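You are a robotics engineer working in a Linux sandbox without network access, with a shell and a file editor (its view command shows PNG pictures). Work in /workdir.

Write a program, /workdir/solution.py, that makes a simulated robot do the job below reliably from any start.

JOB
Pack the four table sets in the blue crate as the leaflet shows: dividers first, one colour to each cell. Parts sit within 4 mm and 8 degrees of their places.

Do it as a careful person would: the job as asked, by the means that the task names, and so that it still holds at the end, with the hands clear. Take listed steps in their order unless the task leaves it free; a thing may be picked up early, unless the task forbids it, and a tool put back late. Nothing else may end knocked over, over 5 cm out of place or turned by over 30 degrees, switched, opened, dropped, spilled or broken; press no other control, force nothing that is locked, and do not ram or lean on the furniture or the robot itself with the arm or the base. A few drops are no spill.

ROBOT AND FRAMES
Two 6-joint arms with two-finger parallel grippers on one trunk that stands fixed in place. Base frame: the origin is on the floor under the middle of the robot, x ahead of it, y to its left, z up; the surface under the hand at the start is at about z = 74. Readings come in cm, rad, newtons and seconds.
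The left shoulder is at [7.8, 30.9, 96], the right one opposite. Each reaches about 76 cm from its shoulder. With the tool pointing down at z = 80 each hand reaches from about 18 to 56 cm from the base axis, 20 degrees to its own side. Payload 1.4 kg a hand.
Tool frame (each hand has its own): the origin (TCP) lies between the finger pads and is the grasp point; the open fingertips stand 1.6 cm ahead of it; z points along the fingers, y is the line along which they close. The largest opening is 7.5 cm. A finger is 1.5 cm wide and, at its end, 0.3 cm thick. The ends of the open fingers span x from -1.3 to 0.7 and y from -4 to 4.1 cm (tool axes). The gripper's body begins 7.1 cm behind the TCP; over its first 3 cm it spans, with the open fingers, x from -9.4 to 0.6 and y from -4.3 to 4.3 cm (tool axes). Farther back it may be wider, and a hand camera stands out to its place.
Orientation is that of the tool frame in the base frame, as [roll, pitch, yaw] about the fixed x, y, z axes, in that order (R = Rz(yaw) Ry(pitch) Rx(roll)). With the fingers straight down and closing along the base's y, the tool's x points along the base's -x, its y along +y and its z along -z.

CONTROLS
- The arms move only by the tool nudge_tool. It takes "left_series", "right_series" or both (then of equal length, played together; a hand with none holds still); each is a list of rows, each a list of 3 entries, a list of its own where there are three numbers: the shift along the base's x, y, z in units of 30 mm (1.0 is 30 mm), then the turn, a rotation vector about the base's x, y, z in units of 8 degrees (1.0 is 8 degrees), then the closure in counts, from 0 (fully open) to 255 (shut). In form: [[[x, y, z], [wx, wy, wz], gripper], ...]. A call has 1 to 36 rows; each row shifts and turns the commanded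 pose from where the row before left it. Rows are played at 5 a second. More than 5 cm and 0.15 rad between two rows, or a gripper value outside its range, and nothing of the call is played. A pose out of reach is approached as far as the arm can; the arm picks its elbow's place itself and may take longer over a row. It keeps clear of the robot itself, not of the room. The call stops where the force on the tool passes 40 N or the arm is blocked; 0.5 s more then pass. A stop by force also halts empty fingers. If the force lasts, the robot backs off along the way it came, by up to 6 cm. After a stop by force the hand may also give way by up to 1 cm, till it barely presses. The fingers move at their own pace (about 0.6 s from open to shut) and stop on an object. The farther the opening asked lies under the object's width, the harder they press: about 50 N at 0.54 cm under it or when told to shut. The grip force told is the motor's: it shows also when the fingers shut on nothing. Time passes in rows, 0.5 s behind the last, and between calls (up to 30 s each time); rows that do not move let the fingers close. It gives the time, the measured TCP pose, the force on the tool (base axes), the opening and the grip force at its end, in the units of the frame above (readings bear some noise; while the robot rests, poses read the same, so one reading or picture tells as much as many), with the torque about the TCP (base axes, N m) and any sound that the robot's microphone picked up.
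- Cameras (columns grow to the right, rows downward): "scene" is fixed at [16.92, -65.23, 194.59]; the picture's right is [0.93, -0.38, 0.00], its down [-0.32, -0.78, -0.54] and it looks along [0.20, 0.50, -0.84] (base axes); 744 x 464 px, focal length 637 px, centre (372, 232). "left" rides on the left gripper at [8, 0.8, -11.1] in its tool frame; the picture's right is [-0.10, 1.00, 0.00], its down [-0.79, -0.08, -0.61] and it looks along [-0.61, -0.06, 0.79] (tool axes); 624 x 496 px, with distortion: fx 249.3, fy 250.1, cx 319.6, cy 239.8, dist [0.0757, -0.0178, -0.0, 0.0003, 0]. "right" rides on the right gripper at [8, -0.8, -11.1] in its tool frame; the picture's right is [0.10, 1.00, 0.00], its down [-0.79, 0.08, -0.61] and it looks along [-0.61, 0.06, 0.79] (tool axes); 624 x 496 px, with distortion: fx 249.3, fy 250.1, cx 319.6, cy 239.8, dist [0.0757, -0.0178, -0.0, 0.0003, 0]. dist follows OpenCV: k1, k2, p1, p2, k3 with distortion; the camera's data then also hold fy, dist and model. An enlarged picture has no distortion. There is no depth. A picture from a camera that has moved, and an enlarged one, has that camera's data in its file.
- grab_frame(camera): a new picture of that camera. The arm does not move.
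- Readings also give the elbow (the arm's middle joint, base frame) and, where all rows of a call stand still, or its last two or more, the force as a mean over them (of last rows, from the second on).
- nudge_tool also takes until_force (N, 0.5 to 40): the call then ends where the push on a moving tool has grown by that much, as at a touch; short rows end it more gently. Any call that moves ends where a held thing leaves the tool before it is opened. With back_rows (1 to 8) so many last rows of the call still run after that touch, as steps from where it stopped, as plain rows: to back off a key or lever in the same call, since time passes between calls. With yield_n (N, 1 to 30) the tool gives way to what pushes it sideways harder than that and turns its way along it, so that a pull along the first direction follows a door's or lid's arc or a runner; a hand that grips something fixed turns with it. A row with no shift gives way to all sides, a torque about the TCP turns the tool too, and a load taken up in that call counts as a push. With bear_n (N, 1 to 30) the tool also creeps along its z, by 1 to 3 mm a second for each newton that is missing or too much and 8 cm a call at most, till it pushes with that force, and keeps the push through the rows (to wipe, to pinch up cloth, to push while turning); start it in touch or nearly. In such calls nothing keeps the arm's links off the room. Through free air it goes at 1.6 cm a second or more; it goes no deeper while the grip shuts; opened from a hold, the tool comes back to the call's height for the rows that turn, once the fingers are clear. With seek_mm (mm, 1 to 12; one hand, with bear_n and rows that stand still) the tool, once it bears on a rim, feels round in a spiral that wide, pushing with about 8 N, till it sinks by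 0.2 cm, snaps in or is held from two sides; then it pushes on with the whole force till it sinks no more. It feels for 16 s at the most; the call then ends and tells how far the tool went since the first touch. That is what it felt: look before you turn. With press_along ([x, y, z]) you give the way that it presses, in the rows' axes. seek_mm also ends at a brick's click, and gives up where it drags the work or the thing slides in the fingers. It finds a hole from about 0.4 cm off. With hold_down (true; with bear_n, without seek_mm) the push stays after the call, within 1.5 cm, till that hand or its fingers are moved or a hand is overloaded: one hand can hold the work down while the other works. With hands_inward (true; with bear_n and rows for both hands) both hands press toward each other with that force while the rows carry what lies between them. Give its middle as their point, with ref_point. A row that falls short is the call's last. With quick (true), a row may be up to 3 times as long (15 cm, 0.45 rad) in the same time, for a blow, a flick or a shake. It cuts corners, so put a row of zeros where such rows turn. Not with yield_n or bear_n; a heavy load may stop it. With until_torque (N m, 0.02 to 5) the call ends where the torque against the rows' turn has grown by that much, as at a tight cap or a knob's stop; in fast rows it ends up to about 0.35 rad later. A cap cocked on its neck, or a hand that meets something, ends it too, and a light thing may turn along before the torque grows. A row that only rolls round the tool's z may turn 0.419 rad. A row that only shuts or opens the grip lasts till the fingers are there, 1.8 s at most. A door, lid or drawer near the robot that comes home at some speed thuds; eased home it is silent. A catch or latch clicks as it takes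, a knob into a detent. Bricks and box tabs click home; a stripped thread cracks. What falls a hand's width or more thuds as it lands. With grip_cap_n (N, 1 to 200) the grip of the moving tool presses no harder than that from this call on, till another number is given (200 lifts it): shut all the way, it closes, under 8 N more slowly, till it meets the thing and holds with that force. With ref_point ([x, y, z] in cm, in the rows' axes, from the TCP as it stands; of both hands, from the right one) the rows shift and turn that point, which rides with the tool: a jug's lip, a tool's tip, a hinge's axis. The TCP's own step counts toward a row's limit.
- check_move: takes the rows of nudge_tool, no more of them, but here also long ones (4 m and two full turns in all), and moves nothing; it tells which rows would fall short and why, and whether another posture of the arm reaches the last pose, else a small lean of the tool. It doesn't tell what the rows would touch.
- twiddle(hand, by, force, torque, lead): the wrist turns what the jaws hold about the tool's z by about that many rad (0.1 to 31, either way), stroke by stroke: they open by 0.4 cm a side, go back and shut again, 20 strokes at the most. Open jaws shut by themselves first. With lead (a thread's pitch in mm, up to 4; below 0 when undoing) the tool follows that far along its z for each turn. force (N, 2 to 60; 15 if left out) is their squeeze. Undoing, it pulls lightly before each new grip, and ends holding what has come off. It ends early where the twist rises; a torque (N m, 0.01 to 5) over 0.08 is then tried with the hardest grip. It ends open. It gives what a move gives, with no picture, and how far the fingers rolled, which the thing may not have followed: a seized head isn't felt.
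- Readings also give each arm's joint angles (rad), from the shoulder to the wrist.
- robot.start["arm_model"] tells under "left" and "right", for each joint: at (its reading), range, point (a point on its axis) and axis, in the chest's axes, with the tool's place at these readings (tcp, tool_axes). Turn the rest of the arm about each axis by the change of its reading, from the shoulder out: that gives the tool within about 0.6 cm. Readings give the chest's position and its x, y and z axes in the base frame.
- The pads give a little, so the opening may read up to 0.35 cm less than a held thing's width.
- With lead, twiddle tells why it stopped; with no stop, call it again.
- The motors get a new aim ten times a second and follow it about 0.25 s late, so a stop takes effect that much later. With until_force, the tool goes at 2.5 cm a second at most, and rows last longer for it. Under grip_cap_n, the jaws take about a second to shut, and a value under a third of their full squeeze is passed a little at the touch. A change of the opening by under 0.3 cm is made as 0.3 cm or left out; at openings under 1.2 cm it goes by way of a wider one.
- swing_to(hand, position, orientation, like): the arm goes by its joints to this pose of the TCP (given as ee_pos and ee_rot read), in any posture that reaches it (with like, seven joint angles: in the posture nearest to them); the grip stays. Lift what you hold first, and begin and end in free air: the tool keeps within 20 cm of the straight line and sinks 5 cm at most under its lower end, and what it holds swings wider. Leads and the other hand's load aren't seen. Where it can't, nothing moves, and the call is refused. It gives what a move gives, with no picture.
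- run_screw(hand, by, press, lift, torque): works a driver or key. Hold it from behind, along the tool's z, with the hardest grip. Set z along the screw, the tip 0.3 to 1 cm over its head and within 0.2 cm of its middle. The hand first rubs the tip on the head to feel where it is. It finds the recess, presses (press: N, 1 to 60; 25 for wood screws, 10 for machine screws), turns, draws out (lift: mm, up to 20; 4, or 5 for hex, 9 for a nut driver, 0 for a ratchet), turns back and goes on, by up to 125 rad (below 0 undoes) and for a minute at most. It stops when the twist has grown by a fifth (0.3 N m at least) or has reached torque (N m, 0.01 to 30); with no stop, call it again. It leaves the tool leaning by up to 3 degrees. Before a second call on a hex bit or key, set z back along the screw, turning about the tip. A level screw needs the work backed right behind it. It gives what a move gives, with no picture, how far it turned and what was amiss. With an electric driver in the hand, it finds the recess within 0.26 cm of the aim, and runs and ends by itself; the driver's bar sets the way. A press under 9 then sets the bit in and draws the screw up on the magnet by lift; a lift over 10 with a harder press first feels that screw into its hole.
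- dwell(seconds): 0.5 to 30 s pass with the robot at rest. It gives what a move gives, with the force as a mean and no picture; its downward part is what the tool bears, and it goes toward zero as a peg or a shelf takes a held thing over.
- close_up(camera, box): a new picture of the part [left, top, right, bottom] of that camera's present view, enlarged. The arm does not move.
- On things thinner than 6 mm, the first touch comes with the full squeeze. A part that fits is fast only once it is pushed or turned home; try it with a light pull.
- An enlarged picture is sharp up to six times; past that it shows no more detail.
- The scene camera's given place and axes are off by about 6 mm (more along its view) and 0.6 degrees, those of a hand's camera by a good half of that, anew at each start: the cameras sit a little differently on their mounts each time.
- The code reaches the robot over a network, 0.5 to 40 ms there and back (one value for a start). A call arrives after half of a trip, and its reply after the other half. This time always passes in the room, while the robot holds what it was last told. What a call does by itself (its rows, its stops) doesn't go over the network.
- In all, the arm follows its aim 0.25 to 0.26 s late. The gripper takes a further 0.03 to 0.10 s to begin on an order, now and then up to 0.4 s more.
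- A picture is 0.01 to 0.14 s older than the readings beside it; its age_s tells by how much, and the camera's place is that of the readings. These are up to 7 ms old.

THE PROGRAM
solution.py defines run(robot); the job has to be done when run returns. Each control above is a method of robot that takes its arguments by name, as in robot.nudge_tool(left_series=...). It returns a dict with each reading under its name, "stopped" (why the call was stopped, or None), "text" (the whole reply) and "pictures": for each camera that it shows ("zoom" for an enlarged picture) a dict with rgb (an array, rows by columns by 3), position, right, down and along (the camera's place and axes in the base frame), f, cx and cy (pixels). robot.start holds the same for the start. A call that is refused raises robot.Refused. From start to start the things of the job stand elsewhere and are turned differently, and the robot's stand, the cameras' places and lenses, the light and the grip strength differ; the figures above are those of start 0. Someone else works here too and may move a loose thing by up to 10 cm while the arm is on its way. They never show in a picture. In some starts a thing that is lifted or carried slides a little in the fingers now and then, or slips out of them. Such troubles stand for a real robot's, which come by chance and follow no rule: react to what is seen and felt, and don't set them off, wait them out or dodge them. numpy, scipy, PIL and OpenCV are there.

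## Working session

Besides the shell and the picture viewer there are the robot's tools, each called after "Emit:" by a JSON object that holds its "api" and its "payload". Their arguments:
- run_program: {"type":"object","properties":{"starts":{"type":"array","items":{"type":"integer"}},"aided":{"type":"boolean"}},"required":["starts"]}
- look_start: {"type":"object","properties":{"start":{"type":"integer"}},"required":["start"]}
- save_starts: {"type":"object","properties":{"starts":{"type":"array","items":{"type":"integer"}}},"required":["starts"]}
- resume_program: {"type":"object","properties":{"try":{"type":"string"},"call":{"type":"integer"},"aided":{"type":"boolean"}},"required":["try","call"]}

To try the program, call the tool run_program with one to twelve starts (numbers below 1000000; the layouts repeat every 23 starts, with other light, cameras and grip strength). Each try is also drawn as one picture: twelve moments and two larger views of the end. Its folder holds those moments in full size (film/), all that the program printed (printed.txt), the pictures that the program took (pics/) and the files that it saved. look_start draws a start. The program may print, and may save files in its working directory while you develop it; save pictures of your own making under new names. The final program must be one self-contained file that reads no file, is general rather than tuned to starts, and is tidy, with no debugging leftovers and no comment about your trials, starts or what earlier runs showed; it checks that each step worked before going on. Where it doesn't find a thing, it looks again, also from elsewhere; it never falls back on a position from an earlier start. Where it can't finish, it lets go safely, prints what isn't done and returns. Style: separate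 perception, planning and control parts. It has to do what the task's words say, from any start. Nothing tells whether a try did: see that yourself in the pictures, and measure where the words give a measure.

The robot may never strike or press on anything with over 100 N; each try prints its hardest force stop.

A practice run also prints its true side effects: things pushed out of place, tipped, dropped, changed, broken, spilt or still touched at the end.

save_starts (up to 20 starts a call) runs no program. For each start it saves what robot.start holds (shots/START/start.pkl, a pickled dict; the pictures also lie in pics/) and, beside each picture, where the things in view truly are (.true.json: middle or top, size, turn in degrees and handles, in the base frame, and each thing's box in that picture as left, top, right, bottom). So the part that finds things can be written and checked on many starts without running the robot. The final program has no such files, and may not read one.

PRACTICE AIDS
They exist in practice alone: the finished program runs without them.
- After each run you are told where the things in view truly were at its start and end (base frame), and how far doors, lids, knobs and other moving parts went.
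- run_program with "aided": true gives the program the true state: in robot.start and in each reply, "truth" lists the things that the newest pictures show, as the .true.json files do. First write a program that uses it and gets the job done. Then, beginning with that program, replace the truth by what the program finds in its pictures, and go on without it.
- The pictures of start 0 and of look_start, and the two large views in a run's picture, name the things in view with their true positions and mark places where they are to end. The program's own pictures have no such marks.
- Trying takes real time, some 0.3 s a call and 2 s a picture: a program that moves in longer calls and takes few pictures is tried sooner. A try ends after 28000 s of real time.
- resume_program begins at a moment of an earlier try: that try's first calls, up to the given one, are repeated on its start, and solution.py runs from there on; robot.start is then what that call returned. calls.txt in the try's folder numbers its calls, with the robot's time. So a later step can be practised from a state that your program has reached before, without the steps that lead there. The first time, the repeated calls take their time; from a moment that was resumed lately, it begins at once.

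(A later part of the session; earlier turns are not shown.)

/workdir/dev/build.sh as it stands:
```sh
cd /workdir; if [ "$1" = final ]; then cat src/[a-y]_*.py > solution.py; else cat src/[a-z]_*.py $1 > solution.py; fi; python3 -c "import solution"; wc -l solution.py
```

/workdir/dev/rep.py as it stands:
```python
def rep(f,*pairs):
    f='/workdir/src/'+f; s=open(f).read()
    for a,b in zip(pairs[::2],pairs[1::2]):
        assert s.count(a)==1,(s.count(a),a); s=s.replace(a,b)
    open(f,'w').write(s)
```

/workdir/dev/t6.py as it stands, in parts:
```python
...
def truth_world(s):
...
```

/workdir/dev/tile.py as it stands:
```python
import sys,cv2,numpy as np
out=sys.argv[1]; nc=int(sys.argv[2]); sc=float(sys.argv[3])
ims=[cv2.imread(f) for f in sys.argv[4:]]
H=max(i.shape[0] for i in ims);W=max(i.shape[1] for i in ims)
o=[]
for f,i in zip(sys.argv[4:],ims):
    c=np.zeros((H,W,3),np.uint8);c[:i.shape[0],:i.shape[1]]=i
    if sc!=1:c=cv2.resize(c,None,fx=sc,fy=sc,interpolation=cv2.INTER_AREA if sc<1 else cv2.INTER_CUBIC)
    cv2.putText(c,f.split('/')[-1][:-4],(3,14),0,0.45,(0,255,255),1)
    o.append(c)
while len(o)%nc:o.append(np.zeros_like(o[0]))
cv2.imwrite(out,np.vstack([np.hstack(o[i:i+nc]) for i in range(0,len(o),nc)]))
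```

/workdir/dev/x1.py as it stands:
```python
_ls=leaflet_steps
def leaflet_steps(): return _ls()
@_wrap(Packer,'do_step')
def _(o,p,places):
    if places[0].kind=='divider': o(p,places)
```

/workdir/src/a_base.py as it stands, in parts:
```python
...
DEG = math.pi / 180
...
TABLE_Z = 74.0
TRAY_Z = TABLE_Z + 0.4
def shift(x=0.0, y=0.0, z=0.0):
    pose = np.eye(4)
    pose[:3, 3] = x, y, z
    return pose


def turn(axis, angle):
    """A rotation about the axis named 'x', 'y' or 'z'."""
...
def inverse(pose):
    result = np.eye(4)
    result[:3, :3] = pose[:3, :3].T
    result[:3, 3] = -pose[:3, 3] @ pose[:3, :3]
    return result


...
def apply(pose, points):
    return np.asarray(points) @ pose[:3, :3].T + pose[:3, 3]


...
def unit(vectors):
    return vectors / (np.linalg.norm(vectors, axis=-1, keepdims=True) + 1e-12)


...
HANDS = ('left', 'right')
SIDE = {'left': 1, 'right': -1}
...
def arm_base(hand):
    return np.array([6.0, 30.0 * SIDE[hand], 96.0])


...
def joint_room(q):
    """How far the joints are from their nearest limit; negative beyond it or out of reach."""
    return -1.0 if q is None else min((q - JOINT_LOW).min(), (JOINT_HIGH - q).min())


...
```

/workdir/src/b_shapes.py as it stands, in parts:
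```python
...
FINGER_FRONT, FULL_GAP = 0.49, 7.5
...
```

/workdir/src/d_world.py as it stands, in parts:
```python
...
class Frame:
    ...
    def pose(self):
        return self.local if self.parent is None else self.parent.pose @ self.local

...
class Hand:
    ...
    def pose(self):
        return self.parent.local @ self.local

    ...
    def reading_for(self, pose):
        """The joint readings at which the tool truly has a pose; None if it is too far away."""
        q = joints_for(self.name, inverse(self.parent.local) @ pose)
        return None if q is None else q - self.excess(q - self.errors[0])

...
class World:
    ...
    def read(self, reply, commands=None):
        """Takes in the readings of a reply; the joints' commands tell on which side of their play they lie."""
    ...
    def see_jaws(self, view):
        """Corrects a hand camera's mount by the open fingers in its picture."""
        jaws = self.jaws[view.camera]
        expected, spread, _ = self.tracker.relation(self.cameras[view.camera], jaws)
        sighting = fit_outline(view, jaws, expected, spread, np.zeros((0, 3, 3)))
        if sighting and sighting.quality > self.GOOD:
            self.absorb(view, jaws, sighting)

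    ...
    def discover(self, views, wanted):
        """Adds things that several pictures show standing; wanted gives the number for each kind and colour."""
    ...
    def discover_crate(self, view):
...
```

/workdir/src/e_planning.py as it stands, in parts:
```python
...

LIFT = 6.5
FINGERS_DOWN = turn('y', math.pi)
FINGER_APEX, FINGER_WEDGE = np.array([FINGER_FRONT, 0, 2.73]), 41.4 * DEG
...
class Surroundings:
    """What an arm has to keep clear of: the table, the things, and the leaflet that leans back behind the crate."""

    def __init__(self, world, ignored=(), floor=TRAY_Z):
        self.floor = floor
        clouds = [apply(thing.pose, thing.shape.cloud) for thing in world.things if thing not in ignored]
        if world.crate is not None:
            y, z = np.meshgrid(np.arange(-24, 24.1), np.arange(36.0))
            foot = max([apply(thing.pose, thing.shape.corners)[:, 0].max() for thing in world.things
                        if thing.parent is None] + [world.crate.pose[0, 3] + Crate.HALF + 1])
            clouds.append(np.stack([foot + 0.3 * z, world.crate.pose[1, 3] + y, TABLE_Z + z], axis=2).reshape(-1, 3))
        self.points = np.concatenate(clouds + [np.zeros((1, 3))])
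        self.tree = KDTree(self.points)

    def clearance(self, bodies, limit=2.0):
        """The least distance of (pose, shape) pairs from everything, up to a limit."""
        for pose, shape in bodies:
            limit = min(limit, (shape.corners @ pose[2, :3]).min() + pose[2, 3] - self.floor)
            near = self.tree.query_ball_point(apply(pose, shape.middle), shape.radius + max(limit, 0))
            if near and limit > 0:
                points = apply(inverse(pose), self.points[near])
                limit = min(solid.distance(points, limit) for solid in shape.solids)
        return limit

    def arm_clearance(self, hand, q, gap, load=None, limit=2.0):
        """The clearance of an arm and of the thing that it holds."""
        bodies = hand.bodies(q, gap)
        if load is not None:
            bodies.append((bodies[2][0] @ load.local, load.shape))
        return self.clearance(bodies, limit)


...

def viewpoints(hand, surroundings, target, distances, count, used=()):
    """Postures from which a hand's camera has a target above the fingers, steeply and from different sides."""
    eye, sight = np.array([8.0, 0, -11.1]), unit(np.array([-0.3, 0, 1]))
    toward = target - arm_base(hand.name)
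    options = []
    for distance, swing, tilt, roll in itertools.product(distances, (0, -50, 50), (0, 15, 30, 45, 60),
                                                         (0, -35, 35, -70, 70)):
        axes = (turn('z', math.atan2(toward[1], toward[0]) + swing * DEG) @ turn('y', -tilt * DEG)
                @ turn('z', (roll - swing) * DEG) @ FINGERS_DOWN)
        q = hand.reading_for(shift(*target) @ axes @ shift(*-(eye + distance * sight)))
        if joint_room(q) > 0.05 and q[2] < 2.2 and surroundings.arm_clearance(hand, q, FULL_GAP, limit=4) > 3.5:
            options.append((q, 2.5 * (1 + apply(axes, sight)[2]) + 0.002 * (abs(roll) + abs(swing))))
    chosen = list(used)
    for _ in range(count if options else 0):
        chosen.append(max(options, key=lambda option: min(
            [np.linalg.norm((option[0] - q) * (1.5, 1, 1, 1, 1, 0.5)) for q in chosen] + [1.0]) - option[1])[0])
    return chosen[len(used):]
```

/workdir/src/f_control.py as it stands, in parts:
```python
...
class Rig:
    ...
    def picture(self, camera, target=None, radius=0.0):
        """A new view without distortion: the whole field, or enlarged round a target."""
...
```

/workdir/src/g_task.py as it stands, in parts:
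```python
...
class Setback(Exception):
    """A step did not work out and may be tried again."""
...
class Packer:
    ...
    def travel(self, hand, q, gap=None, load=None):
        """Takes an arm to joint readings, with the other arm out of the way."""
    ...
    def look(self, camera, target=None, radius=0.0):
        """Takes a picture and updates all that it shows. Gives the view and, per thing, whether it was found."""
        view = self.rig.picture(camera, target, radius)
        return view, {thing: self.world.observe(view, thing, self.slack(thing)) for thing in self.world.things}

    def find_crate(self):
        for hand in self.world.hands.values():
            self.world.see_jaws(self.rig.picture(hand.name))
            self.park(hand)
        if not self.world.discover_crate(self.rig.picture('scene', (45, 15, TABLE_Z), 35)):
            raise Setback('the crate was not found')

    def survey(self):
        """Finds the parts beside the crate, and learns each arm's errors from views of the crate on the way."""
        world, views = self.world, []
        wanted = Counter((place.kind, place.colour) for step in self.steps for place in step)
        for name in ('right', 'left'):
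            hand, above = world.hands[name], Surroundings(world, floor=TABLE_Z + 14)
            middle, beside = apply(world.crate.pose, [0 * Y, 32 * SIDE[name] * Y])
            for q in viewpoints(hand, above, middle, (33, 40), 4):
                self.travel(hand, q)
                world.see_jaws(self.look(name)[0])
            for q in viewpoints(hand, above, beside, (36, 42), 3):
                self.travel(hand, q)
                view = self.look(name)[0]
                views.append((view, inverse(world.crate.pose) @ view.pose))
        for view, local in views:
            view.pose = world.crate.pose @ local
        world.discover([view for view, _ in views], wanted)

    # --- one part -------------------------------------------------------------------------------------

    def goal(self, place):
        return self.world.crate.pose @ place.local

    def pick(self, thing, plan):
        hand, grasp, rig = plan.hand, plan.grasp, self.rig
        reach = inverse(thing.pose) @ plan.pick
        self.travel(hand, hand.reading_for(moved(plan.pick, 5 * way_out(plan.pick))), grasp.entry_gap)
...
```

```bash
cd /workdir; ls runs; cat dev/h.py dev/t6.py; for d in runs/009*; do echo $d; ls $d/pics | head -20; head -c 2500 $d/log.txt; done
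```

```text
002_start1
004_start11
005_start11
006_start11
007_start11
008_start3
008_start6
009_start11
009_start3
import sys,glob,json,pickle,time,os
os.environ['OMP_NUM_THREADS']='1';os.environ['OPENBLAS_NUM_THREADS']='1'
for _f in sorted(glob.glob('/workdir/src/[a-y]_*.py')): exec(compile(open(_f).read(),_f,'exec'))
np.set_printoptions(precision=2,suppress=True,linewidth=170)
def undist(p):
    p=dict(p)
    if p.get('dist') is not None:
        K=np.array([[p['f'],0,p['cx']],[0,p['fy'],p['cy']],[0,0,1]]);K2=K.copy();K2[1,1]=p['f']
        p['rgb']=cv2.undistort(np.ascontiguousarray(p['rgb']),K,np.array(p['dist']),None,K2)
    return p
def loadpic(f):
    j=json.load(open(f[:-3]+'json')); j['rgb']=cv2.imread(f)[:,:,::-1]; return undist(j)
def draw(view,items,k=2,gain=1.3):
    im=cv2.resize(np.clip(view.rgb[:,:,::-1]*gain,0,255).astype(np.uint8),None,fx=k,fy=k,interpolation=cv2.INTER_CUBIC)
    for pts,col,txt in items:
        u=(view.project(pts)+.5)*k-.5
        for p in u: cv2.circle(im,(int(p[0]*16),int(p[1]*16)),14,col,-1,cv2.LINE_AA,4)
        if txt and len(u): cv2.putText(im,txt,tuple(u.mean(0).astype(int)),0,.45,(0,255,255),1)
    return im
def overlay(w,view,k=2,txt={},gain=1.3):
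    it=[]
    for t in w.things:
        pose=inverse(w.cameras[view.camera].pose)@t.pose
        o=visible_outline(view,t,pose,w.blockers(view.camera,t,pose)); it.append((apply(pose,o.points),(255,0,255),txt.get(t,'')))
    return draw(view,it,k,gain)
def sheet(ims,nc,out='/workdir/dev/a.png'):
    H=max(i.shape[0] for i in ims);W=max(i.shape[1] for i in ims)
    ims=[np.pad(i,((0,H-i.shape[0]),(0,W-i.shape[1]),(0,0))) for i in ims]
    while len(ims)%nc: ims.append(ims[0]*0)
    cv2.imwrite(out,np.vstack([np.hstack(ims[i:i+nc]) for i in range(0,len(ims),nc)]))
def truth_pose(t):
    kind=t['name'].split()[-1]; col=t['name'].split()[0]
    T=shift(t['centre'][0],t['centre'][1],t['foot_top_z'][0])@turn('z',(t['yaw']+(0 if kind=='divider' else 90))*DEG)
    if kind=='spoon': T=T@shift(-.35)
    return kind,col,T
exec(open('/workdir/dev/h.py').read())
def truth_world(s):
    st=pickle.load(open(f'/workdir/shots/{s}/start.pkl','rb')); w=World(st)
    for t in json.load(open(f'/workdir/shots/{s}/pics/000_scene.true.json'))['things']:
        k,c,T=truth_pose(t); w.put(Thing(k,c),T,spread_of(.1,.01))
    w.crate=w.things[0]
    y=w.of_kind('divider','yellow')[0].pose@turn('z',90*DEG)
    for k,c,T in [('bowl',c,y@shift(a,b)) for c,a,b in(('white',-22,9.5),('green',-9.8,9.5),('green',-22,-2.3),('white',-9.8,-2.3))]+[('spoon',c,y@shift(a,-12.8)) for c,a in(('white',-23.85),('green',-18.25),('white',-12.65),('green',-7.05))]+[('cup','green',shift(*(a*w.of_kind('cup','white')[0].pose[:3,3]+(1-a)*w.of_kind('cup','white')[1].pose[:3,3]))) for a in(1/3,2/3)]:
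        if all(np.linalg.norm(t.pose[:3,3]-T[:3,3])>5 for t in w.of_kind(k,c)): w.put(Thing(k,c),T,spread_of(.1,.01))
    return w
if __name__=='__main__':
  for s in map(int,sys.argv[1:]):
    w=truth_world(s); t0=time.time(); out=''
    for step in leaflet_steps():
        out+=' '+step[0].kind[:3]+':'
        for col in dict.fromkeys(p.colour for p in step):
            ps=[p for p in step if p.colour==col]; ts=w.of_kind(step[0].kind,col)
            C={(t,i):plan_transfer(w,t,w.crate.pose@p.local) for t in ts for i,p in enumerate(ps)}
            best=min(itertools.permutations(ts),key=lambda o:sum(min(C[t,i].cost,50) for i,t in enumerate(o)))
            for i,t in enumerate(best):
                c=C[t,i]; out+=' %s%.1f'%(c.hand.name[0] if c.hand else '',c.cost)
                if t.kind=='divider' and c.hand: out+='(o%.0f t%.0f l%.0f)'%(c.grasp.holding[0,3],180-tilt_of(c.grasp.holding)/DEG,abs(math.asin(c.pick[2,1]))/DEG)
                w.put(t,w.crate.pose@ps[i].local,spread_of(.1,.01),w.crate)
    print(s,len(w.things),w.crate.pose[:2,3].round(),out,'%.0fs'%(time.time()-t0),flush=True)
runs/009_start11
000_left.json
000_left.png
000_right.json
000_right.png
000_scene.json
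000_scene.png
001_zoom.json
001_zoom.png
004_zoom.json
004_zoom.png
008_zoom.json
008_zoom.png
010_zoom.json
010_zoom.png
013_zoom.json
013_zoom.png
015_zoom.json
015_zoom.png
019_zoom.json
019_zoom.png
   3    4.2   move l by [-2.09 -2.04 -1.8 ] miss [ 0.6 -0.7 -1.7] dq [4 6 2 0 0 0] F [5 4 3] gap 7.49
   6    8.3   move r by [-7.7  -5.56  3.7 ] miss [ 1.4  0.3 -1.6] dq [ 4  6  1 -3 -2  0] F [ 5 -4  2] gap 7.49
   8   13.1   move r by [16.66 35.49 -6.18] miss [-0.9  0.4 -0.4] dq [ -3   1  -1   4 -11   2] F [ 0 -1  4] gap 7.49
   9   13.1 look r  bcr0:0.87(13),164
  10   14.5   move r by [ 0.09 -0.04  0.04] miss [ 0.1 -0.6 -0.5] dq [-2  0  2 -1  0  1] F [5 1 2] gap 7.49
  11   14.5 look r  bcr0:0.84(0)/0.83(0),164
  12   15.9   move r by [-0.01  0.06  0.05] miss [-0.3 -0.3 -0. ] dq [0 0 0 2 0 0] F [-1 -2 -4] gap 7.49
  13   15.9 look r  bcr0:0.88(0),163
  14   20.6   move r by [-16.77 -35.49   6.34] miss [-1.  -1.3 -1.4] dq [ 7  5  1 -2 21  5] F [ 0  1 -4] gap 7.49
  15   25.4   move l by [13.73  5.04 -0.64] miss [-0.2 -0.3  0.3] dq [ 1 -4  5 -5  1  4] F [-1  1  3] gap 7.49
  16   25.4 look l  bcr0:0.99(7),125
  17   31.6   move l by [ 4.15 -6.41 -0.02] miss [-0.   0.4 -1.6] dq [ 0  6 -2  3  2 -1] F [-3 -2 -2] gap 7.49
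  18   31.6 look l  bcr0:1.00(0),31
  19   35.8   move l by [-4.01  1.93 -1.19] miss [-1.8 -0.2 -1.3] dq [-2 -1  4  2  1  2] F [-4 -2 -3] gap 7.49
  20   35.8 look l  bcr0:0.94(5),81
  20   35.8 SURVEY 12 bcr0 [49.5 27.2] gdi1 [51.8 51.1] gdi2 [39.2 50.7] gcu3 [62.2 61.2] wbo4 [39.8  5.4] gcu5 [62.  53.6] gbo6 [40.  -6.2] wdi7 [51.5 64.5] wdi8 [39.  64.1] gbo9 [52.1  5.8] wbo10 [52.1 -6.1] wsp11 [ 38.3 -16.4]
  21   45.0   move l by [-13.68  -0.47   2.33] miss [-1.3  2.3 -0. ] dq [ -1   4  -3   0  11 -10] F [ 0 -1 -3] gap 7.49
runs/009_start3
000_left.json
000_left.png
000_right.json
000_right.png
000_scene.json
000_scene.png
001_zoom.json
001_zoom.png
004_zoom.json
004_zoom.png
008_zoom.json
008_zoom.png
   3    4.2   move l by [-8.87  8.33  3.82] miss [ 0.2 -0.1 -1.9] dq [ 1  7  1 -1  0 -3] F [5 3 3] gap 7.5
   6    9.2   move r by [-21.87 -23.24   3.36] miss [-0.3  1.1 -2.7] dq [4 6 6 0 5 0] F [ 3 -5  3] gap 7.5
   7    9.2 Traceback (most recent call last):
  File "solution.py", line 1636, in run
    try: _run(_Proxy(robot))
         ~~~~^^^^^^^^^^^^^^^
  File "solution.py", line 1547, in run
    Packer(robot).pack()
    ~~~~~~~~~~~~~~~~~~^^
  File "solution.py", line 1538, in pack
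    self.find_crate()
    ~~~~~~~~~~~~~~~^^
  File "solution.py", line 1435, in find_crate
    raise Setback('the crate was not found')
<run_path>.Setback: the crate was not found
```

```bash
cd /workdir; python3 dev/tile.py dev/a.png 2 1 runs/009_start3/pics/008_zoom.png runs/009_start3/pics/000_scene.png runs/009_start11/pics/010_zoom.png runs/009_start11/pics/019_zoom.png && echo ok
```

```text
ok
```

View /workdir/dev/a.png

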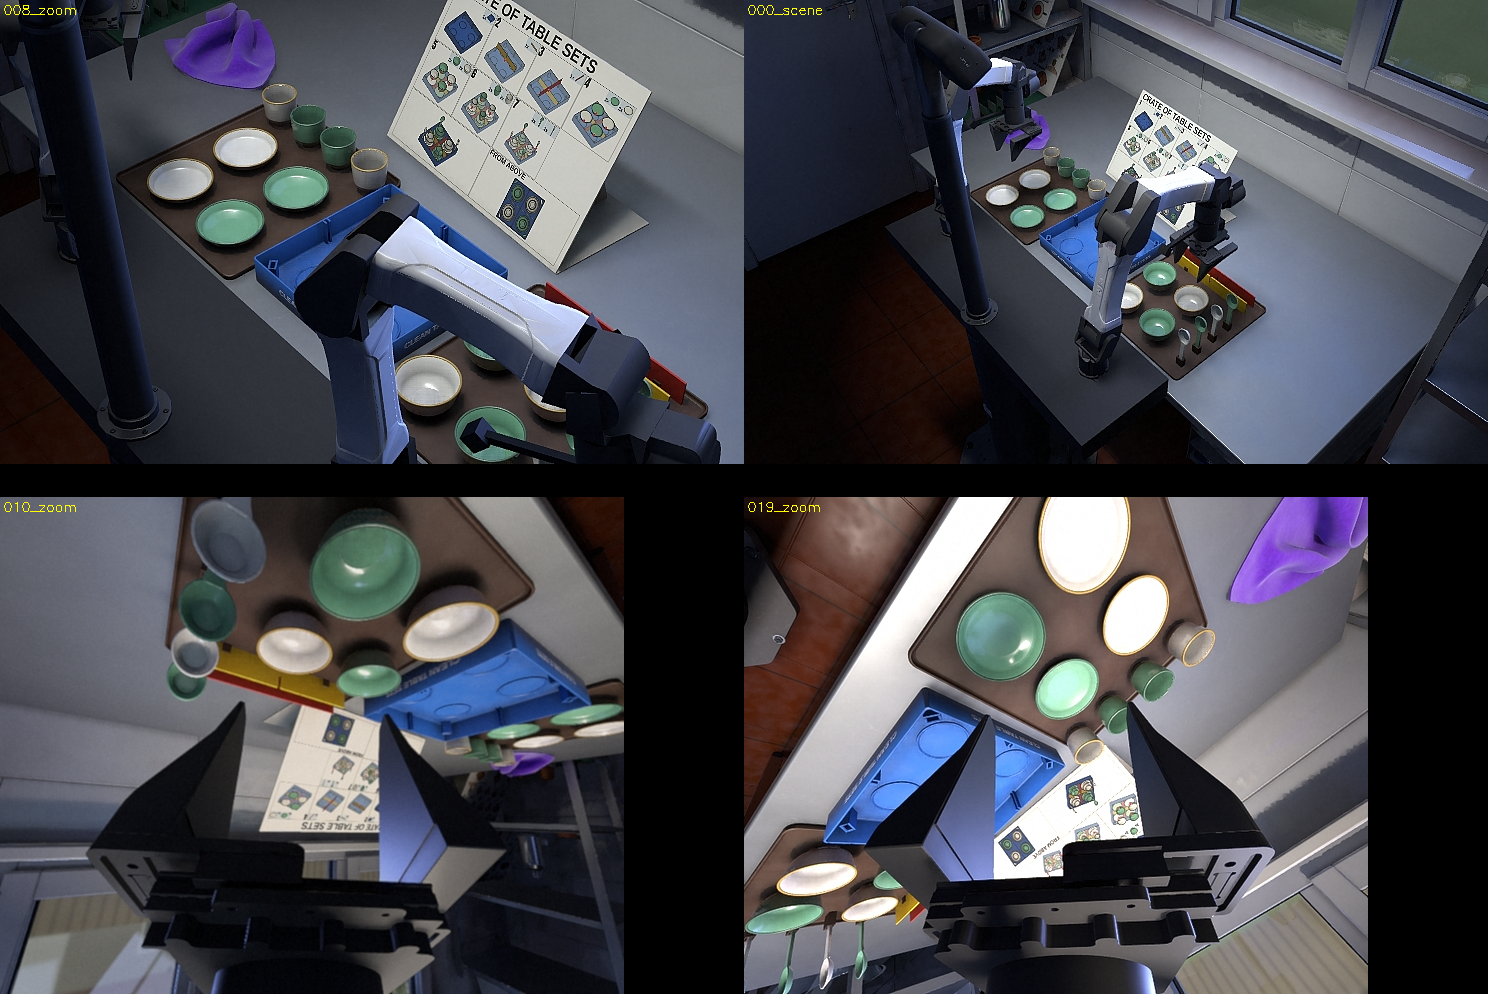

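```bash
cd /workdir; cat > dev/t7.py <<'E'
exec(open('/workdir/dev/t6.py').read().split("if __name__")[0])
w=truth_world(11); w.things=w.things[:1]
for name in HANDS:
  hand=w.hands[name]; S=Surroundings(w,floor=TABLE_Z+14)
  for target in apply(w.crate.pose,[0*Y,32*SIDE[name]*Y]):
    print(name,target)
    eye, sight = np.array([8.0, 0, -11.1]), unit(np.array([-0.3, 0, 1])); toward = target - arm_base(hand.name)
    for d in (26,33,40):
      for tilt in (0,15,30,45):
        axes = turn('z', math.atan2(toward[1], toward[0])) @ turn('y', -tilt * DEG) @ FINGERS_DOWN
        T=shift(*target) @ axes @ shift(*-(eye + d * sight)); q=hand.reading_for(T)
        print(d,tilt,T[:3,3],q,'%.2f'%joint_room(q), q is not None and '%.1f'%S.arm_clearance(hand,q,7.5,limit=4))
E
python3 dev/t7.py
```

```text
left [49.5 27.  74. ]
26 0 [50.03 26.96 87.8 ] [0.07 0.94 0.86 1.34 1.57 0.  ] 0.09 -1.7
26 15 [46.45 27.21 87.47] [0.07 0.49 1.62 0.77 1.57 0.  ] 0.66 -2.1
26 30 [43.07 27.44 86.22] [ 0.07  0.2   2.14  0.28  1.57 -0.  ] 0.81 -3.3
26 45 [40.14 27.65 84.13] [ 0.07  0.03  2.58 -0.26  1.57 -0.  ] 0.37 -5.3
33 0 [48.02 27.1  94.51] [ 0.07  0.85  0.76  1.53  1.57 -0.  ] -0.10 2.0
33 15 [42.78 27.46 93.43] [0.07 0.3  1.64 0.93 1.57 0.  ] 0.50 2.8
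33 30 [37.99 27.79 91.02] [ 0.07 -0.07  2.22  0.47  1.57 -0.  ] 0.73 1.5
33 45 [33.99 28.07 87.45] [ 0.07 -0.36  2.72 -0.    1.57 -0.  ] 0.23 -2.0
40 0 [ 46.01  27.24 101.21] [ 0.07  0.94  0.31  1.9   1.57 -0.  ] -0.47 2.0
40 15 [39.11 27.72 99.38] [0.07 0.15 1.59 1.13 1.57 0.  ] 0.30 3.4
40 30 [32.91 28.14 95.82] [ 0.07 -0.32  2.22  0.72  1.57 -0.  ] 0.71 2.8
40 45 [27.84 28.49 90.77] [ 0.07 -0.8   2.75  0.41  1.57 -0.  ] 0.20 1.4
left [49.5 59.  74. ]
26 0 [49.94 59.29 87.8 ] None -1.00 False
26 15 [46.95 57.3  87.47] [-0.59  0.86  1.    1.02  1.57 -0.  ] 0.41 -2.1
26 30 [44.14 55.43 86.22] [-0.59  0.49  1.73  0.4   1.57 -0.  ] 1.03 -3.3
26 45 [41.69 53.79 84.13] [-0.59  0.32  2.22 -0.19  1.57 -0.  ] 0.73 -5.3
33 0 [48.27 58.18 94.51] None -1.00 False
33 15 [43.89 55.26 93.43] [-0.59  0.67  1.1   1.11  1.57  0.  ] 0.32 2.1
33 30 [39.9  52.6  91.02] [-0.59  0.25  1.87  0.5   1.57 -0.  ] 0.93 1.5
33 45 [36.56 50.37 87.45] [-0.59  0.02  2.42 -0.08  1.57 -0.  ] 0.53 -2.0
40 0 [ 46.59  57.06 101.21] None -1.00 False
40 15 [40.83 53.22 99.38] [-0.59  0.52  1.1   1.26  1.57 -0.  ] 0.17 2.3
40 30 [35.66 49.77 95.82] [-0.59  0.02  1.93  0.67  1.57 -0.  ] 0.76 3.9
40 45 [31.43 46.96 90.77] [-0.59 -0.32  2.55  0.13  1.57 -0.  ] 0.40 1.4
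right [49.5 27.  74. ]
26 0 [49.82 27.42 87.8 ] None -1.00 False
26 15 [47.64 24.57 87.47] None -1.00 False
26 30 [45.59 21.88 86.22] None -1.00 False
26 45 [43.81 19.54 84.13] [ 0.92  0.99  1.08  0.29  1.57 -0.  ] 0.72 -5.3
33 0 [48.6  25.82 94.51] None -1.00 False
33 15 [45.41 21.64 93.43] None -1.00 False
33 30 [42.5  17.83 91.02] None -1.00 False
33 45 [40.07 14.64 87.45] [ 0.92  0.68  1.49  0.18  1.57 -0.  ] 1.13 -2.0
40 0 [ 47.38  24.22 101.21] None -1.00 False
40 15 [43.18 18.72 99.38] None -1.00 False
40 30 [39.41 13.78 95.82] [ 0.92  0.88  0.69  1.05  1.57 -0.  ] 0.33 2.0
40 45 [36.33  9.74 90.77] [ 0.92  0.42  1.77  0.17  1.57 -0.  ] 1.18 1.4
right [49.5 -5.  74. ]
26 0 [49.96 -4.74 87.8 ] None -1.00 False
26 15 [46.85 -6.53 87.47] [ 0.52  0.76  1.19  0.94  1.57 -0.  ] 0.49 -2.1
26 30 [43.91 -8.21 86.22] [ 0.52  0.42  1.84  0.36  1.57 -0.  ] 1.07 -3.3
26 45 [41.36 -9.68 84.13] [ 0.52  0.25  2.32 -0.21  1.57  0.  ] 0.63 -5.3
33 0 [48.21 -5.74 94.51] None -1.00 False
33 15 [43.66 -8.36 93.43] [0.52 0.57 1.26 1.05 1.57 0.  ] 0.38 2.2
33 30 [ 39.5  -10.75  91.02] [ 0.52  0.17  1.96  0.48  1.57 -0.  ] 0.95 1.5
33 45 [ 36.02 -12.75  87.45] [ 0.52 -0.06  2.5  -0.08  1.57 -0.  ] 0.45 -2.0
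40 0 [ 46.47  -6.74 101.21] None -1.00 False
40 15 [ 40.47 -10.19  99.38] [ 0.52  0.42  1.24  1.21  1.57 -0.  ] 0.22 2.5
40 30 [ 35.08 -13.29  95.82] [ 0.52 -0.06  2.01  0.67  1.57 -0.  ] 0.76 3.7
40 45 [ 30.67 -15.82  90.77] [ 0.52 -0.43  2.61  0.17  1.57 -0.  ] 0.34 1.4
```

```bash
cd /workdir; cat > dev/e.py <<'E'
exec(open('/workdir/dev/rep.py').read())
s=open('/workdir/src/e_planning.py').read()
i=s.index('def viewpoints')
s=s[:i]+'''def lookouts():
    """Drawn-in postures from which the hands' cameras scan the table, for as long as nothing on it is known."""
    return [(name, np.array([inward * DEG, -0.25, 1.95, 0.95, math.pi / 2, 0]))
            for name, inward in (('left', 20), ('left', 0), ('left', 45), ('right', 40), ('left', -25), ('right', 10))]


def viewpoint(hand, surroundings, target, used):
    """A posture from which a hand's camera has a target above the fingers: steeply, and unlike the used ones."""
    eye, sight = np.array([8.0, 0, -11.1]), unit(np.array([-0.25, 0, 1]))
    toward = target - arm_base(hand.name)
    options = []
    for distance, swing, tilt, roll in itertools.product((31, 36, 42), (0, -50, 50), (0, 12, 24, 36, 50),
                                                         (0, -35, 35, -70, 70)):
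        axes = (turn('z', math.atan2(toward[1], toward[0]) + swing * DEG) @ turn('y', -tilt * DEG)
                @ turn('z', (roll - swing) * DEG) @ FINGERS_DOWN)
        tool = shift(*target) @ axes @ shift(*-(eye + distance * sight))
        q = hand.reading_for(tool)
        if tool[2, 3] > CRUISING_Z and joint_room(q) > 0.05 and q[2] < 2.4:
            novelty = min([np.linalg.norm((q - other) * (1.5, 1, 1, 1, 1, 0.5)) for other in used] + [1.0])
            options.append((2.5 * (1 + apply(axes, sight)[2]) + 0.002 * (abs(roll) + abs(swing))
                            + 0.4 / (novelty + 0.01), q))
    return next((q for _, q in sorted(options, key=lambda option: option[0])
                 if surroundings.arm_clearance(hand, q, FULL_GAP, limit=4) > 3.5), None)
'''
open('/workdir/src/e_planning.py','w').write(s)
rep('e_planning.py',"LIFT = 6.5\n","LIFT, CRUISING_Z = 6.5, TABLE_Z + 17.5\n",
"ignored=(), floor=TRAY_Z):\n        self.floor = floor\n","ignored=()):\n","- self.floor)","- TRAY_Z)")
s=open('/workdir/src/g_task.py').read()
i=s.index('    def find_crate'); j=s.index('    # --- one part')
s=s[:i]+'''    def find_crate(self):
        for name, q in lookouts():
            self.travel(self.world.hands[name], q)
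            if self.world.discover_crate(self.rig.picture(name)):
                return
        raise Setback('the crate was not found')

    def survey(self):
        """Finds the parts beside the crate, and learns each arm's errors from views of the crate on the way."""
        world, views = self.world, []
        wanted = Counter((place.kind, place.colour) for step in self.steps for place in step)
        for name in HANDS:
            hand, used = world.hands[name], []
            for x, y in ((0, 0), (0, 0), (0, 0), (0, 22), (6, 34), (-4, 36)):
                q = viewpoint(hand, Surroundings(world), apply(world.crate.pose, (x, y * SIDE[name], 0)), used)
                if q is not None:
                    used.append(q)
                    self.travel(hand, q)
                    view = self.look(name)[0]
                    world.see_jaws(view)
                    if y:
                        views.append((view, inverse(world.crate.pose) @ view.pose))
            self.look('scene', world.crate.pose[:3, 3], 17)
            view = self.look('scene', apply(world.crate.pose, (0, -32 * SIDE[name], 3)), 20)[0]
            views.append((view, inverse(world.crate.pose) @ view.pose))
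        for view, local in views:
            view.pose = world.crate.pose @ local
        world.discover([view for view, _ in views], wanted)

'''+s[j:]
s=s.replace("""        self.find_crate()
""","""        for name in HANDS:
            self.world.see_jaws(self.rig.picture(name))
        self.find_crate()
""")
open('/workdir/src/g_task.py','w').write(s)
E
python3 dev/e.py; sh dev/build.sh dev/x1.py
```

```text
1654 solution.py
```

Emit:
{"api": "run_program", "payload": {"starts": [3,11], "aided": true}}

```text
start 3: the program ran to its end; ended at 159 s after 94 calls; force stops 0; side effects: none; picture: runs/010_start3/film.png
truly, at the start (base frame, cm): blue crate middle [39.5, 7.0, 76.3], turned -90.0 degrees; yellow divider middle [51.5, -24.0, 76.5], turned -90.0 degrees; red divider middle [54.8, -24.0, 76.5], turned -90.0 degrees; white side dish middle [29.7, 44.2, 75.6], turned -90.0 degrees; white soup bowl middle [29.5, -14.5, 76.7], turned -90.0 degrees; white tasting cup middle [52.5, 48.5, 77.2], turned -90.0 degrees; white soup spoon middle [28.0, -36.8, 80.7], turned -90.0 degrees; green side dish middle [29.7, 30.7, 75.6], turned -90.0 degrees; green soup bowl middle [29.5, -26.3, 76.7], turned -90.0 degrees; green tasting cup middle [52.5, 40.7, 77.2], turned -90.0 degrees; green soup spoon middle [33.6, -36.8, 80.7], turned -90.0 degrees; white side dish middle [42.2, 44.2, 75.6], turned -90.0 degrees; white soup bowl middle [41.7, -26.3, 76.7], turned -90.0 degrees; white tasting cup middle [52.5, 25.1, 77.2], turned -90.0 degrees; white soup spoon middle [39.2, -36.8, 80.7], turned -90.0 degrees; green side dish middle [42.2, 30.7, 75.6], turned -90.0 degrees
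truly, at the end (base frame, cm): blue crate middle [39.6, 6.6, 76.3], turned -90.0 degrees; yellow divider middle [39.6, 6.6, 78.6], turned -90.0 degrees; red divider middle [39.7, 6.7, 78.8], turned -180.0 degrees; white side dish middle [29.7, 44.2, 75.6], turned -90.0 degrees; white soup bowl middle [29.5, -14.5, 76.7], turned -90.0 degrees; white tasting cup middle [52.5, 48.5, 77.2], turned -90.0 degrees; green side dish middle [29.7, 30.7, 75.6], turned -90.0 degrees; green soup bowl middle [29.5, -26.3, 76.7], turned -90.0 degrees; green tasting cup middle [52.5, 40.7, 77.2], turned -90.0 degrees; white side dish middle [42.2, 44.2, 75.6], turned -90.0 degrees; white soup bowl middle [41.7, -26.3, 76.7], turned -90.0 degrees; white tasting cup middle [52.5, 25.1, 77.2], turned -90.0 degrees; white soup spoon middle [39.2, -36.8, 80.7], turned -90.0 degrees; green side dish middle [42.2, 30.7, 75.6], turned -90.0 degrees; green soup bowl middle [41.7, -14.5, 76.7], turned -90.0 degrees; green tasting cup middle [52.5, 32.9, 77.2], turned -90.0 degrees
real 273 s cpu 14

start 11: the program ran to its end; ended at 39 s after 20 calls; force stops 0; side effects: none; picture: runs/010_start11/film.png
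truly, at the start (base frame, cm): blue crate middle [49.5, 27.0, 76.3], turned -90.0 degrees; yellow divider middle [61.2, -4.4, 76.5], turned -90.0 degrees; red divider middle [64.5, -4.4, 76.5], turned -90.0 degrees; white side dish middle [39.7, 64.2, 75.6], turned -90.0 degrees; white soup bowl middle [39.2, 5.3, 76.7], turned -90.0 degrees; white tasting cup middle [62.5, 68.5, 77.2], turned -90.0 degrees; white soup spoon middle [37.6, -17.0, 80.7], turned -90.0 degrees; green side dish middle [39.7, 50.7, 75.6], turned -90.0 degrees; green soup bowl middle [39.1, -6.5, 76.7], turned -90.0 degrees; green tasting cup middle [62.5, 60.7, 77.2], turned -90.0 degrees; green soup spoon middle [43.2, -17.0, 80.7], turned -90.0 degrees; white side dish middle [52.2, 64.2, 75.6], turned -90.0 degrees; white soup bowl middle [51.3, -6.6, 76.7], turned -90.0 degrees; white tasting cup middle [62.5, 45.1, 77.2], turned -90.0 degrees; white soup spoon middle [48.8, -17.1, 80.7], turned -90.0 degrees; green side dish middle [52.2, 50.7, 75.6], turned -90.0 degrees
truly, at the end (base frame, cm): blue crate middle [49.5, 27.0, 76.3], turned -90.0 degrees; yellow divider middle [61.2, -4.4, 76.5], turned -90.0 degrees; red divider middle [64.5, -4.4, 76.5], turned -90.0 degrees; white side dish middle [39.7, 64.2, 75.6], turned -90.0 degrees; white soup bowl middle [39.2, 5.3, 76.7], turned -90.0 degrees; white tasting cup middle [62.5, 68.5, 77.2], turned -90.0 degrees; white soup spoon middle [37.6, -17.0, 80.7], turned -90.0 degrees; green side dish middle [39.7, 50.7, 75.6], turned -90.0 degrees; green soup bowl middle [39.1, -6.5, 76.7], turned -90.0 degrees; green tasting cup middle [62.5, 60.7, 77.2], turned -90.0 degrees; green soup spoon middle [43.2, -17.0, 80.7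], turned -90.0 degrees; white side dish middle [52.2, 64.2, 75.6], turned -90.0 degrees; white soup bowl middle [51.3, -6.6, 76.7], turned -90.0 degrees; white tasting cup middle [62.5, 45.1, 77.2], turned -90.0 degrees; white soup spoon middle [48.8, -17.1, 80.7], turned -90.0 degrees; green side dish middle [52.2, 50.7, 75.6], turned -90.0 degrees
Traceback (most recent call last):
  File "solution.py", line 1647, in run
    try: _run(_Proxy(robot))
         ~~~~^^^^^^^^^^^^^^^
  File "solution.py", line 1558, in run
    Packer(robot).pack()
    ~~~~~~~~~~~~~~~~~~^^
  File "solution.py", line 1549, in pack
    self.find_crate()
    ~~~~~~~~~~~~~~~^^
  File "solution.py", line 1440, in find_crate
    raise Setback('the crate was not found')
<run_path>.Setback: the crate was not found

real 44 s cpu 1
```

```bash
cd /workdir; cat runs/010_start3/log.txt | cut -c1-190; python3 dev/tile.py dev/a.png 3 0.6 $(ls runs/010_start11/pics/*zoom.png | tail -6)
```

```text
   4    5.1   move r by [-21.87 -23.24   3.36] miss [-0.2  1.1 -2.7] dq [ 4  8  4  1  3 -2] F [ 3 -3  1] gap 7.5
   6    8.8   move l by [  2.29 -19.3    5.53] miss [ 0.3  0.  -2.5] dq [-1  7  2 -1 -1 -2] F [ 4 -1  3] gap 7.5
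   8   11.9   move l by [  7.92 -13.85  -8.03] miss [-0.3  0.4 -1.4] dq [-2  5 -2  3 -4  2] F [-9  7 -3] gap 7.5
   9   11.9 look l  bcr0:0.94(9),122
  10   16.2   move l by [-3.99  1.66 -0.  ] miss [-1.1  0.9 -0.9] dq [-2  1  2  4 -4  0] F [ 6 -4  1] gap 7.5
  11   16.2 look l  bcr0:0.96(7),114
  12   22.5   move l by [0.85 0.47 0.47] miss [1.1 0.8 0.2] dq [-1 -1  0 -3  5 -3] F [-1 -1 -3] gap 7.5
  13   22.5 look l  bcr0:0.94(7),126
  14   25.7   move l by [ 2.39 19.92  4.76] miss [-1.4 -1.1 -0.9] dq [ 4 -2  7 -1  1  3] F [-9 -1 -4] gap 7.5
  15   25.7 look l  bcr0:0.96(22),123
  16   29.4   move l by [ 6.62 13.14 -5.69] miss [ 0.3 -0.7 -1.7] dq [  3  -3  11 -11   2  -3] F [-11  -5  -3] gap 7.5
  17   29.4 look l 
  18   32.2   move l by [-9.92  1.89  0.21] miss [-0.9  0.1 -1.7] dq [-1  3  3 -1  2  6] F [8 3 0] gap 7.5
  19   32.2 look l  bcr0:1.00(4),45
  20   32.2 look s 
  21   32.2 look s 
  22   35.1   move l by [-14.83   4.35   7.46] miss [ 0.8  0.2 -1.7] dq [ 4  1  6 -8  4  3] F [4 4 3] gap 7.5
  23   41.3   move r by [22.7  55.73 -6.4 ] miss [-2.7  0.4 -1.3] dq [ -2   3   0   5 -20  -1] F [-8 -9 -4] gap 7.5
  24   41.3 look r  bcr0:0.94(5),130
  25   45.6   move r by [-0.58  3.87 -0.17] miss [ 0.6 -1.3 -1.1] dq [-5 -1  4 -2 -8  3] F [ -6 -11  -3] gap 7.5
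  26   45.6 look r  bcr0:0.96(7),115
  27   52.0   move r by [ 4.66 -4.81  0.03] miss [-1.8 -0.4 -0.9] dq [ 4 -2  6  1  6 -2] F [8 8 2] gap 7.5
  28   52.0 look r  bcr0:0.97(6),104
  29   55.1   move r by [ -0.52 -18.26   0.74] miss [-0.2  0.2 -1.6] dq [ 0  3  2 -2 -2 -3] F [9 3 2] gap 7.5
  30   55.1 look r  bcr0:0.98(0),52
  31   59.7   move r by [  6.39 -11.26   0.28] miss [-1.   0.2 -0.3] dq [1 1 1 3 1 2] F [-10   0  -3] gap 7.5
  32   59.7 look r  bcr0:0.94(9),71
  33   63.0   move r by [-9.98 -2.45 -0.33] miss [ 0.7  0.3 -0. ] dq [ 3  1 -2 -1  4  0] F [8 1 2] gap 7.5
  34   63.0 look r  bcr0:0.99(1),84
  35   63.0 look s  bcr0:1.00(2),77
  36   63.0 look s  bcr0:1.00(0),52
  36   63.0 SURVEY 16 bcr0 [39.7  7.2] wcu1 [52.7 25.5] gdi2 [42.2 31.1] wdi3 [42.  44.7] wcu4 [52.9 49.6] gcu5 [52.7 33.4] gcu6 [52.7 41.5] gbo7 [ 42.2 -14.3] wdi8 [29.5 44.6] ydi9 [ 52.1 -
  36   63.0 PICK ydi9 right cost 0.4 [ 52.15 -23.79  74.4 ] z [-0.    0.09 -1.  ] x [ 0.01 -1.   -0.09]
  37   77.0   move r by [15.78  1.51 -9.54] miss [ 0.5 -0.2  0.4] dq [ 0 -1  0 -2  2  4] F [-8 -1  0] gap 2.38
  38   77.0 look r  bcr0:1.00(0),20 ydi9:0.99(2),143 | d [ 3.3  2.6  1.9  1.6 -0.9 -0.1] true-est [-0.  -2.2 -0.5] tilt 0/2
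  39   78.8   move r by [-0.11  0.44 -2.56] miss [0.3 0.5 1.9] dq [ 0 -6  3 -1 -3 -2] F [-9 -2  0] gap 2.38
  40   78.8 look r  bcr0:1.00(1),19 ydi9:0.87(3),120 | d [-0.9 -0.6  0.2 -0.3  1.2  0. ] true-est [-0.1 -2.3 -0.8] tilt 0/1
  41   81.3   move r by [-0.05 -0.06 -2.59] miss [-2.7 -1.  -4.6] dq [-3 13 -5  8 -4  1] F [-1 -2  2] gap 2.38
  42   82.8   move r by [0.12 0.06 0.37] miss [-0.2  0.  -1.4] dq [ 0  2  2 -4  1  0] F [10  0 -2] gap 2.38
  43   84.4   move r by [0.12 0.01 0.39] miss [1.7 1.1 3.4] dq [ 3 -8  0 -2  3 -1] F [ 2 -1 -4] gap 2.38
  44   85.9   move r by [ 0.02 -0.08 -0.25] miss [-0.7 -0.7  1.4] dq [-1 -5  5  0  0  3] F [-6 -1  0] gap 2.38
  45   85.9 look r  bcr0:1.00(0),19 ydi9:0.72(2)/0.79(3),105 | d [-1.5  0.8  0.2  0.   0.5 -0.2] true-est [-0.1 -1.7 -1.1] tilt 0/1
  46   87.6   grip 0 {} -> 0.2 60.5
  47   90.8   move r by [ 0.1  -0.27  6.13] miss [ 1.1  0.6 -1.3] dq [ 2  3 -1 -5  2  1] F [ 0  1 -4] gap 0.2
  48   90.8 look r  bcr0:1.00(2),20 ydi9:1.00(1),47 | d [ 1.2  1.4  1.2  1.9 -2.1  0.1] true-est [ 1.  -2.5 -2.3] tilt 0/3
  49   90.8 look s  ydi9:0.99(5),111 | d [-6.2  2.5  2.6 -1.   1.9  0.1] true-est [ 1.5  0.  -1.9] tilt 0/1
  49   90.8 HELD [-2.6  1.4 -3. ] axis in tool [-0.09 -0.02 -1.  ] planned [-0.09  0.   -1.  ]
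  49   90.8 PUT ydi9 [0.  0.  0.4]
  50   95.0   move r by [-12.05  30.69   0.54] miss [2.2 4.4 1.5] dq [  3  14 -33   9   0   3] F [ 1 -2  1] gap 0.2
  51   95.0 look r  bcr0:0.95(25),101 ydi9:1.00(1),47 | d [ 0.1  0.1 -0.2  0.2 -0.  -0. ] true-est [ 0.2 -1.  -1.2] tilt 2/0
  52   96.7   move r by [-0.28 -0.09 -1.21] miss [1.7 1.  2.6] dq [-3 -1 -9  2 -4 -2] F [10  8  0] gap 0.2
  53   96.7 look s  bcr0:1.00(1),93 ydi9:0.77(2)/0.79(1),38 | d [ 0.1 -0.5 -1.2 -0.3  0.1 -0. ] true-est [ 0.5 -0.3 -1.5] tilt 2/1
  54   96.7 look r  bcr0:0.88(9),100 ydi9:1.00(1),45 | d [ 0.4  0.1 -0.5  0.2 -0.  -0. ] true-est [-0.2 -0.3 -1.2] tilt 2/0
  55   99.2   move r by [-0.21 -0.02 -0.9 ] miss [-0.6 -1.1 -3.7] dq [ -1   1  14 -11   0   1] F [1 0 3] gap 0.2
  56  100.6   move r by [0.04 0.08 0.26] miss [-0.7 -0.8 -2.2] dq [ 2  0  9 -6  5  1] F [ -8 -10  -1] gap 0.2
  57  101.9   move r by [0.05 0.05 0.21] miss [ 0.3 -2.1 -1.7] dq [-4  0  6 -2  0  1] F [-9 -9 -1] gap 0.2
  58  103.3   move r by [0.08 0.1  0.16] miss [-0.4 -0.2  0.3] dq [ 1  1 -2  4  3  2] F [-8 -8 -2] gap 0.2
  59  103.3 look r  bcr0:0.97(9),100 ydi9:0.98(0),46 | d [ 0.   0.  -0.   0.1  0.  -0. ] true-est [-0.  -0.8 -1.1] tilt 2/0
  60  106.1   move r by [ 0.1   0.02 -1.23] miss [-1.7 -2.2  7.4] dq [  1 -11  -8  27   4  -1] F [0 2 7] gap 0.2
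  61  109.3   move r by [ 0.19  0.25 -4.35] miss [-1.1  0.7 27.3] dq [  4 -48 -20  58   5   1] F [-1  2 15] gap 0.2
  62  109.3 look r  bcr0:0.99(4),70 ydi9:0.98(2),46 | d [-0.  -0.  -0.   0.   0.  -0.1] true-est [ 0.6 -4.6 -5.8] tilt 10/1
  63  110.5   grip 1.6 {} -> 1.6 0.0
  64  113.4   move r by [-0.08 -0.01  5.01] miss [ 1.5  0.5 -0.4] dq [ -3   8 -14   6  -3  -1] F [ 1  1 -4] gap 1.6
  65  113.4 look r  bcr0:0.99(1),80 ydi9:0.96(3),118 | d [ 1.9 -1.9  1.9 -1.7  1.3  0.2] true-est [-0.9 -4.9 19.5] tilt 10/2
  66  113.4 look s  bcr0:1.00(1),91 ydi9:0.14(9)/0.89(29),34 | d [  8.9 -10.    3.6   0.8   7.    1. ] true-est [-11.  -16.4  16. ] tilt 10/8
  66  113.4 PLACED ydi9 [11.3 10.4  5.2] tilt 8.4
  66  113.4 PICK rdi14 right cost 1.0 [ 55.3  -23.62  74.36] z [ 0.    0.37 -0.93] x [ 0.01 -0.93 -0.37]
  67  118.1   move r by [ 15.4  -30.38   1.25] miss [ 0.2  0.5 -4.1] dq [ 2 13 -9  1  3  2] F [-12   2   0] gap 2.4
  68  118.1 look r  bcr0:1.00(4),80 rdi14:0.90(2),123 | d [-0.5  0.7  0.2 -0.   0.   0.3] true-est [-0.3 -0.1 -0.3] tilt 0/0
  69  120.6   move r by [-0.06 -0.07 -2.25] miss [-1.   0.8 -1.2] dq [ 2 -3 11 -8  0  4] F [-2  2  2] gap 2.4
  70  120.6 look r  bcr0:1.00(1),60 rdi14:0.75(0)/0.94(13),138 | d [ 1.4  1.4 -0.1  1.2 -0.2  0. ] true-est [ 0.4 -1.1 -0.2] tilt 0/1
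  71  122.3   move r by [ 0.01  0.06 -2.42] miss [-0.8 -0.7 -4. ] dq [-1  7  2 -4  1 -5] F [-11   1   0] gap 2.4
  72  124.6   move r by [0.13 0.07 0.44] miss [ 1.5 -0.4  4.6] dq [ 0 -6 -7  6  1  1] F [ 6  0 -3] gap 2.4
  73  127.0   move r by [-0.13  0.04 -0.31] miss [-0.8 -0.6 -2.5] dq [-1  4  2 -2 -1  1] F [1 0 2] gap 2.4
  74  127.0 look r  bcr0:1.00(1),40 rdi14:0.90(12),127 | d [ 0.6  1.  -0.6  0.6 -0.2  0.1] true-est [ 0.7 -1.4 -0.2] tilt 0/1
  75  128.4   grip 0 {} -> 0.2 59.8
  76  131.8   move r by [ 0.   -0.04  6.55] miss [-1.5 -1.6 -0.1] dq [-1 -6 11 -2  5 -2] F [ 3  1 -3] gap 0.2
  77  131.8 look r  bcr0:1.00(1),71 !ydi9:0.00(0)/0.45(24),27 rdi14:1.00(2),50 | d [ 2.2  1.5  1.6  3.1 -2.7 -0.2] true-est [ 1.6 -3.8 -0.3] tilt 1/5
  78  131.8 look s  rdi14:0.97(25),87 | d [-5.7 -0.7  2.5 -2.3  2.9  0.2] true-est [ 1.4  0.7 -2.2] tilt 1/2
  78  131.8 HELD [-2.1  2.4  2.9] axis in tool [-0.38 -0.03 -0.93] planned [-0.37  0.   -0.93]
  78  131.8 PUT rdi14 [0.  0.  0.4]
  79  137.3   move r by [-18.33  33.85  -0.06] miss [-1.5 -2.2 -6.2] dq [-2  8 10 -6 -7 -5] F [ 1 -1  2] gap 0.2
  80  137.3 look r  bcr0:0.82(15)/0.81(6),94 rdi14:0.78(4)/0.79(2),55 | d [ 0.   0.1 -0.3  0.5  0.  -0.1] true-est [-1.3 -2.3 -1.7] tilt 2/0
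  81  138.8   move r by [-0.13  0.36 -0.4 ] miss [ 0.2 -1.5 -1.5] dq [-2  0  7 -3  2  4] F [1 0 3] gap 0.2
  82  140.2   move r by [-0.02  0.16  0.16] miss [-0.2 -1.2 -1.5] dq [-1  0  6 -3  0 -1] F [-4 -7  0] gap 0.2
  83  140.2 look s  bcr0:0.99(1),87 rdi14:0.82(9)/0.81(1),57 | d [-0.6 -0.9 -1.9 -0.4  0.2 -0.1] true-est [-0.3 -1.4  0.6] tilt 2/1
  84  140.2 look r  bcr0:0.82(13)/0.87(7),92 !ydi9:0.51(29)/0.48(3),126 rdi14:0.75(2)/0.78(2),56 | d [ 0.1  0.  -1.3  0.2  0.  -0.1] true-est [-0.6 -2.3  1. ] tilt 2/0
  85  141.8   move r by [ 0.05  0.15 -0.41] miss [-0.5 -0.5 -1.5] dq [ 1  0  6 -5  1  1] F [ 0 -1  2] gap 0.2
  86  141.8 look r  bcr0:0.80(8)/0.80(0),90 !ydi9:0.53(33)/0.50(4),124 rdi14:0.81(1)/0.83(1),54 | d [-0.2  0.1  0.1  0.2 -0.  -0. ] true-est [-0.6 -1.6  1. ] tilt 2/0
  87  144.4   move r by [ 0.04  0.04 -1.1 ] miss [-0.6  1.   7.5] dq [  2 -15  -3  12   0   1] F [ 0 -1  6] gap 0.2
  88  147.5   move r by [ 0.06 -0.1  -4.37] miss [ 3.6  1.  23.4] dq [ -1 -38 -26  48   9  -8] F [-2  2 14] gap 0.21
  89  147.5 look r  bcr0:0.83(10)/0.82(4),76 !ydi9:0.66(96)/0.65(59),111 rdi14:0.78(21)/0.84(4),54 | d [-0.2  0.3  0.   0.3  0.  -0.1] true-est [-1.  -1.9  0.2] tilt 3/1
  90  148.8   grip 1.6 {} -> 1.6 0.0
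  91  151.8   move r by [0.   0.29 5.03] miss [-0.7  1.6  1. ] dq [ 2  2 -8  6 -5  1] F [ 3  3 -3] gap 1.6
  92  151.8 look r  bcr0:0.82(6)/0.80(0),81 !ydi9:0.53(15)/0.67(47),110 rdi14:0.75(9)/0.74(11),86 | d [ 1.4  6.5  2.   2.6 -1.1  0. ] true-est [ 0.8 -4.3 21.8] tilt 4/3
  93  151.8 look s  bcr0:0.96(2),98 rdi14:0.02(3)/0.66(15),42 | d [ 7.5 12.1  0.5 -2.3 -0.2 -0.7] true-est [ -6.8 -17.3  20.8] tilt 4/1
  93  151.8 PLACED rdi14 [ 8.2 18.4  2.2] tilt 1.2
  94  159.0   move r by [-29.9  -60.12  17.66] miss [ 2.6  1.1 -2.3] dq [14  2  8 -3  7 14] F [ 2 -6  3] gap 1.6
```

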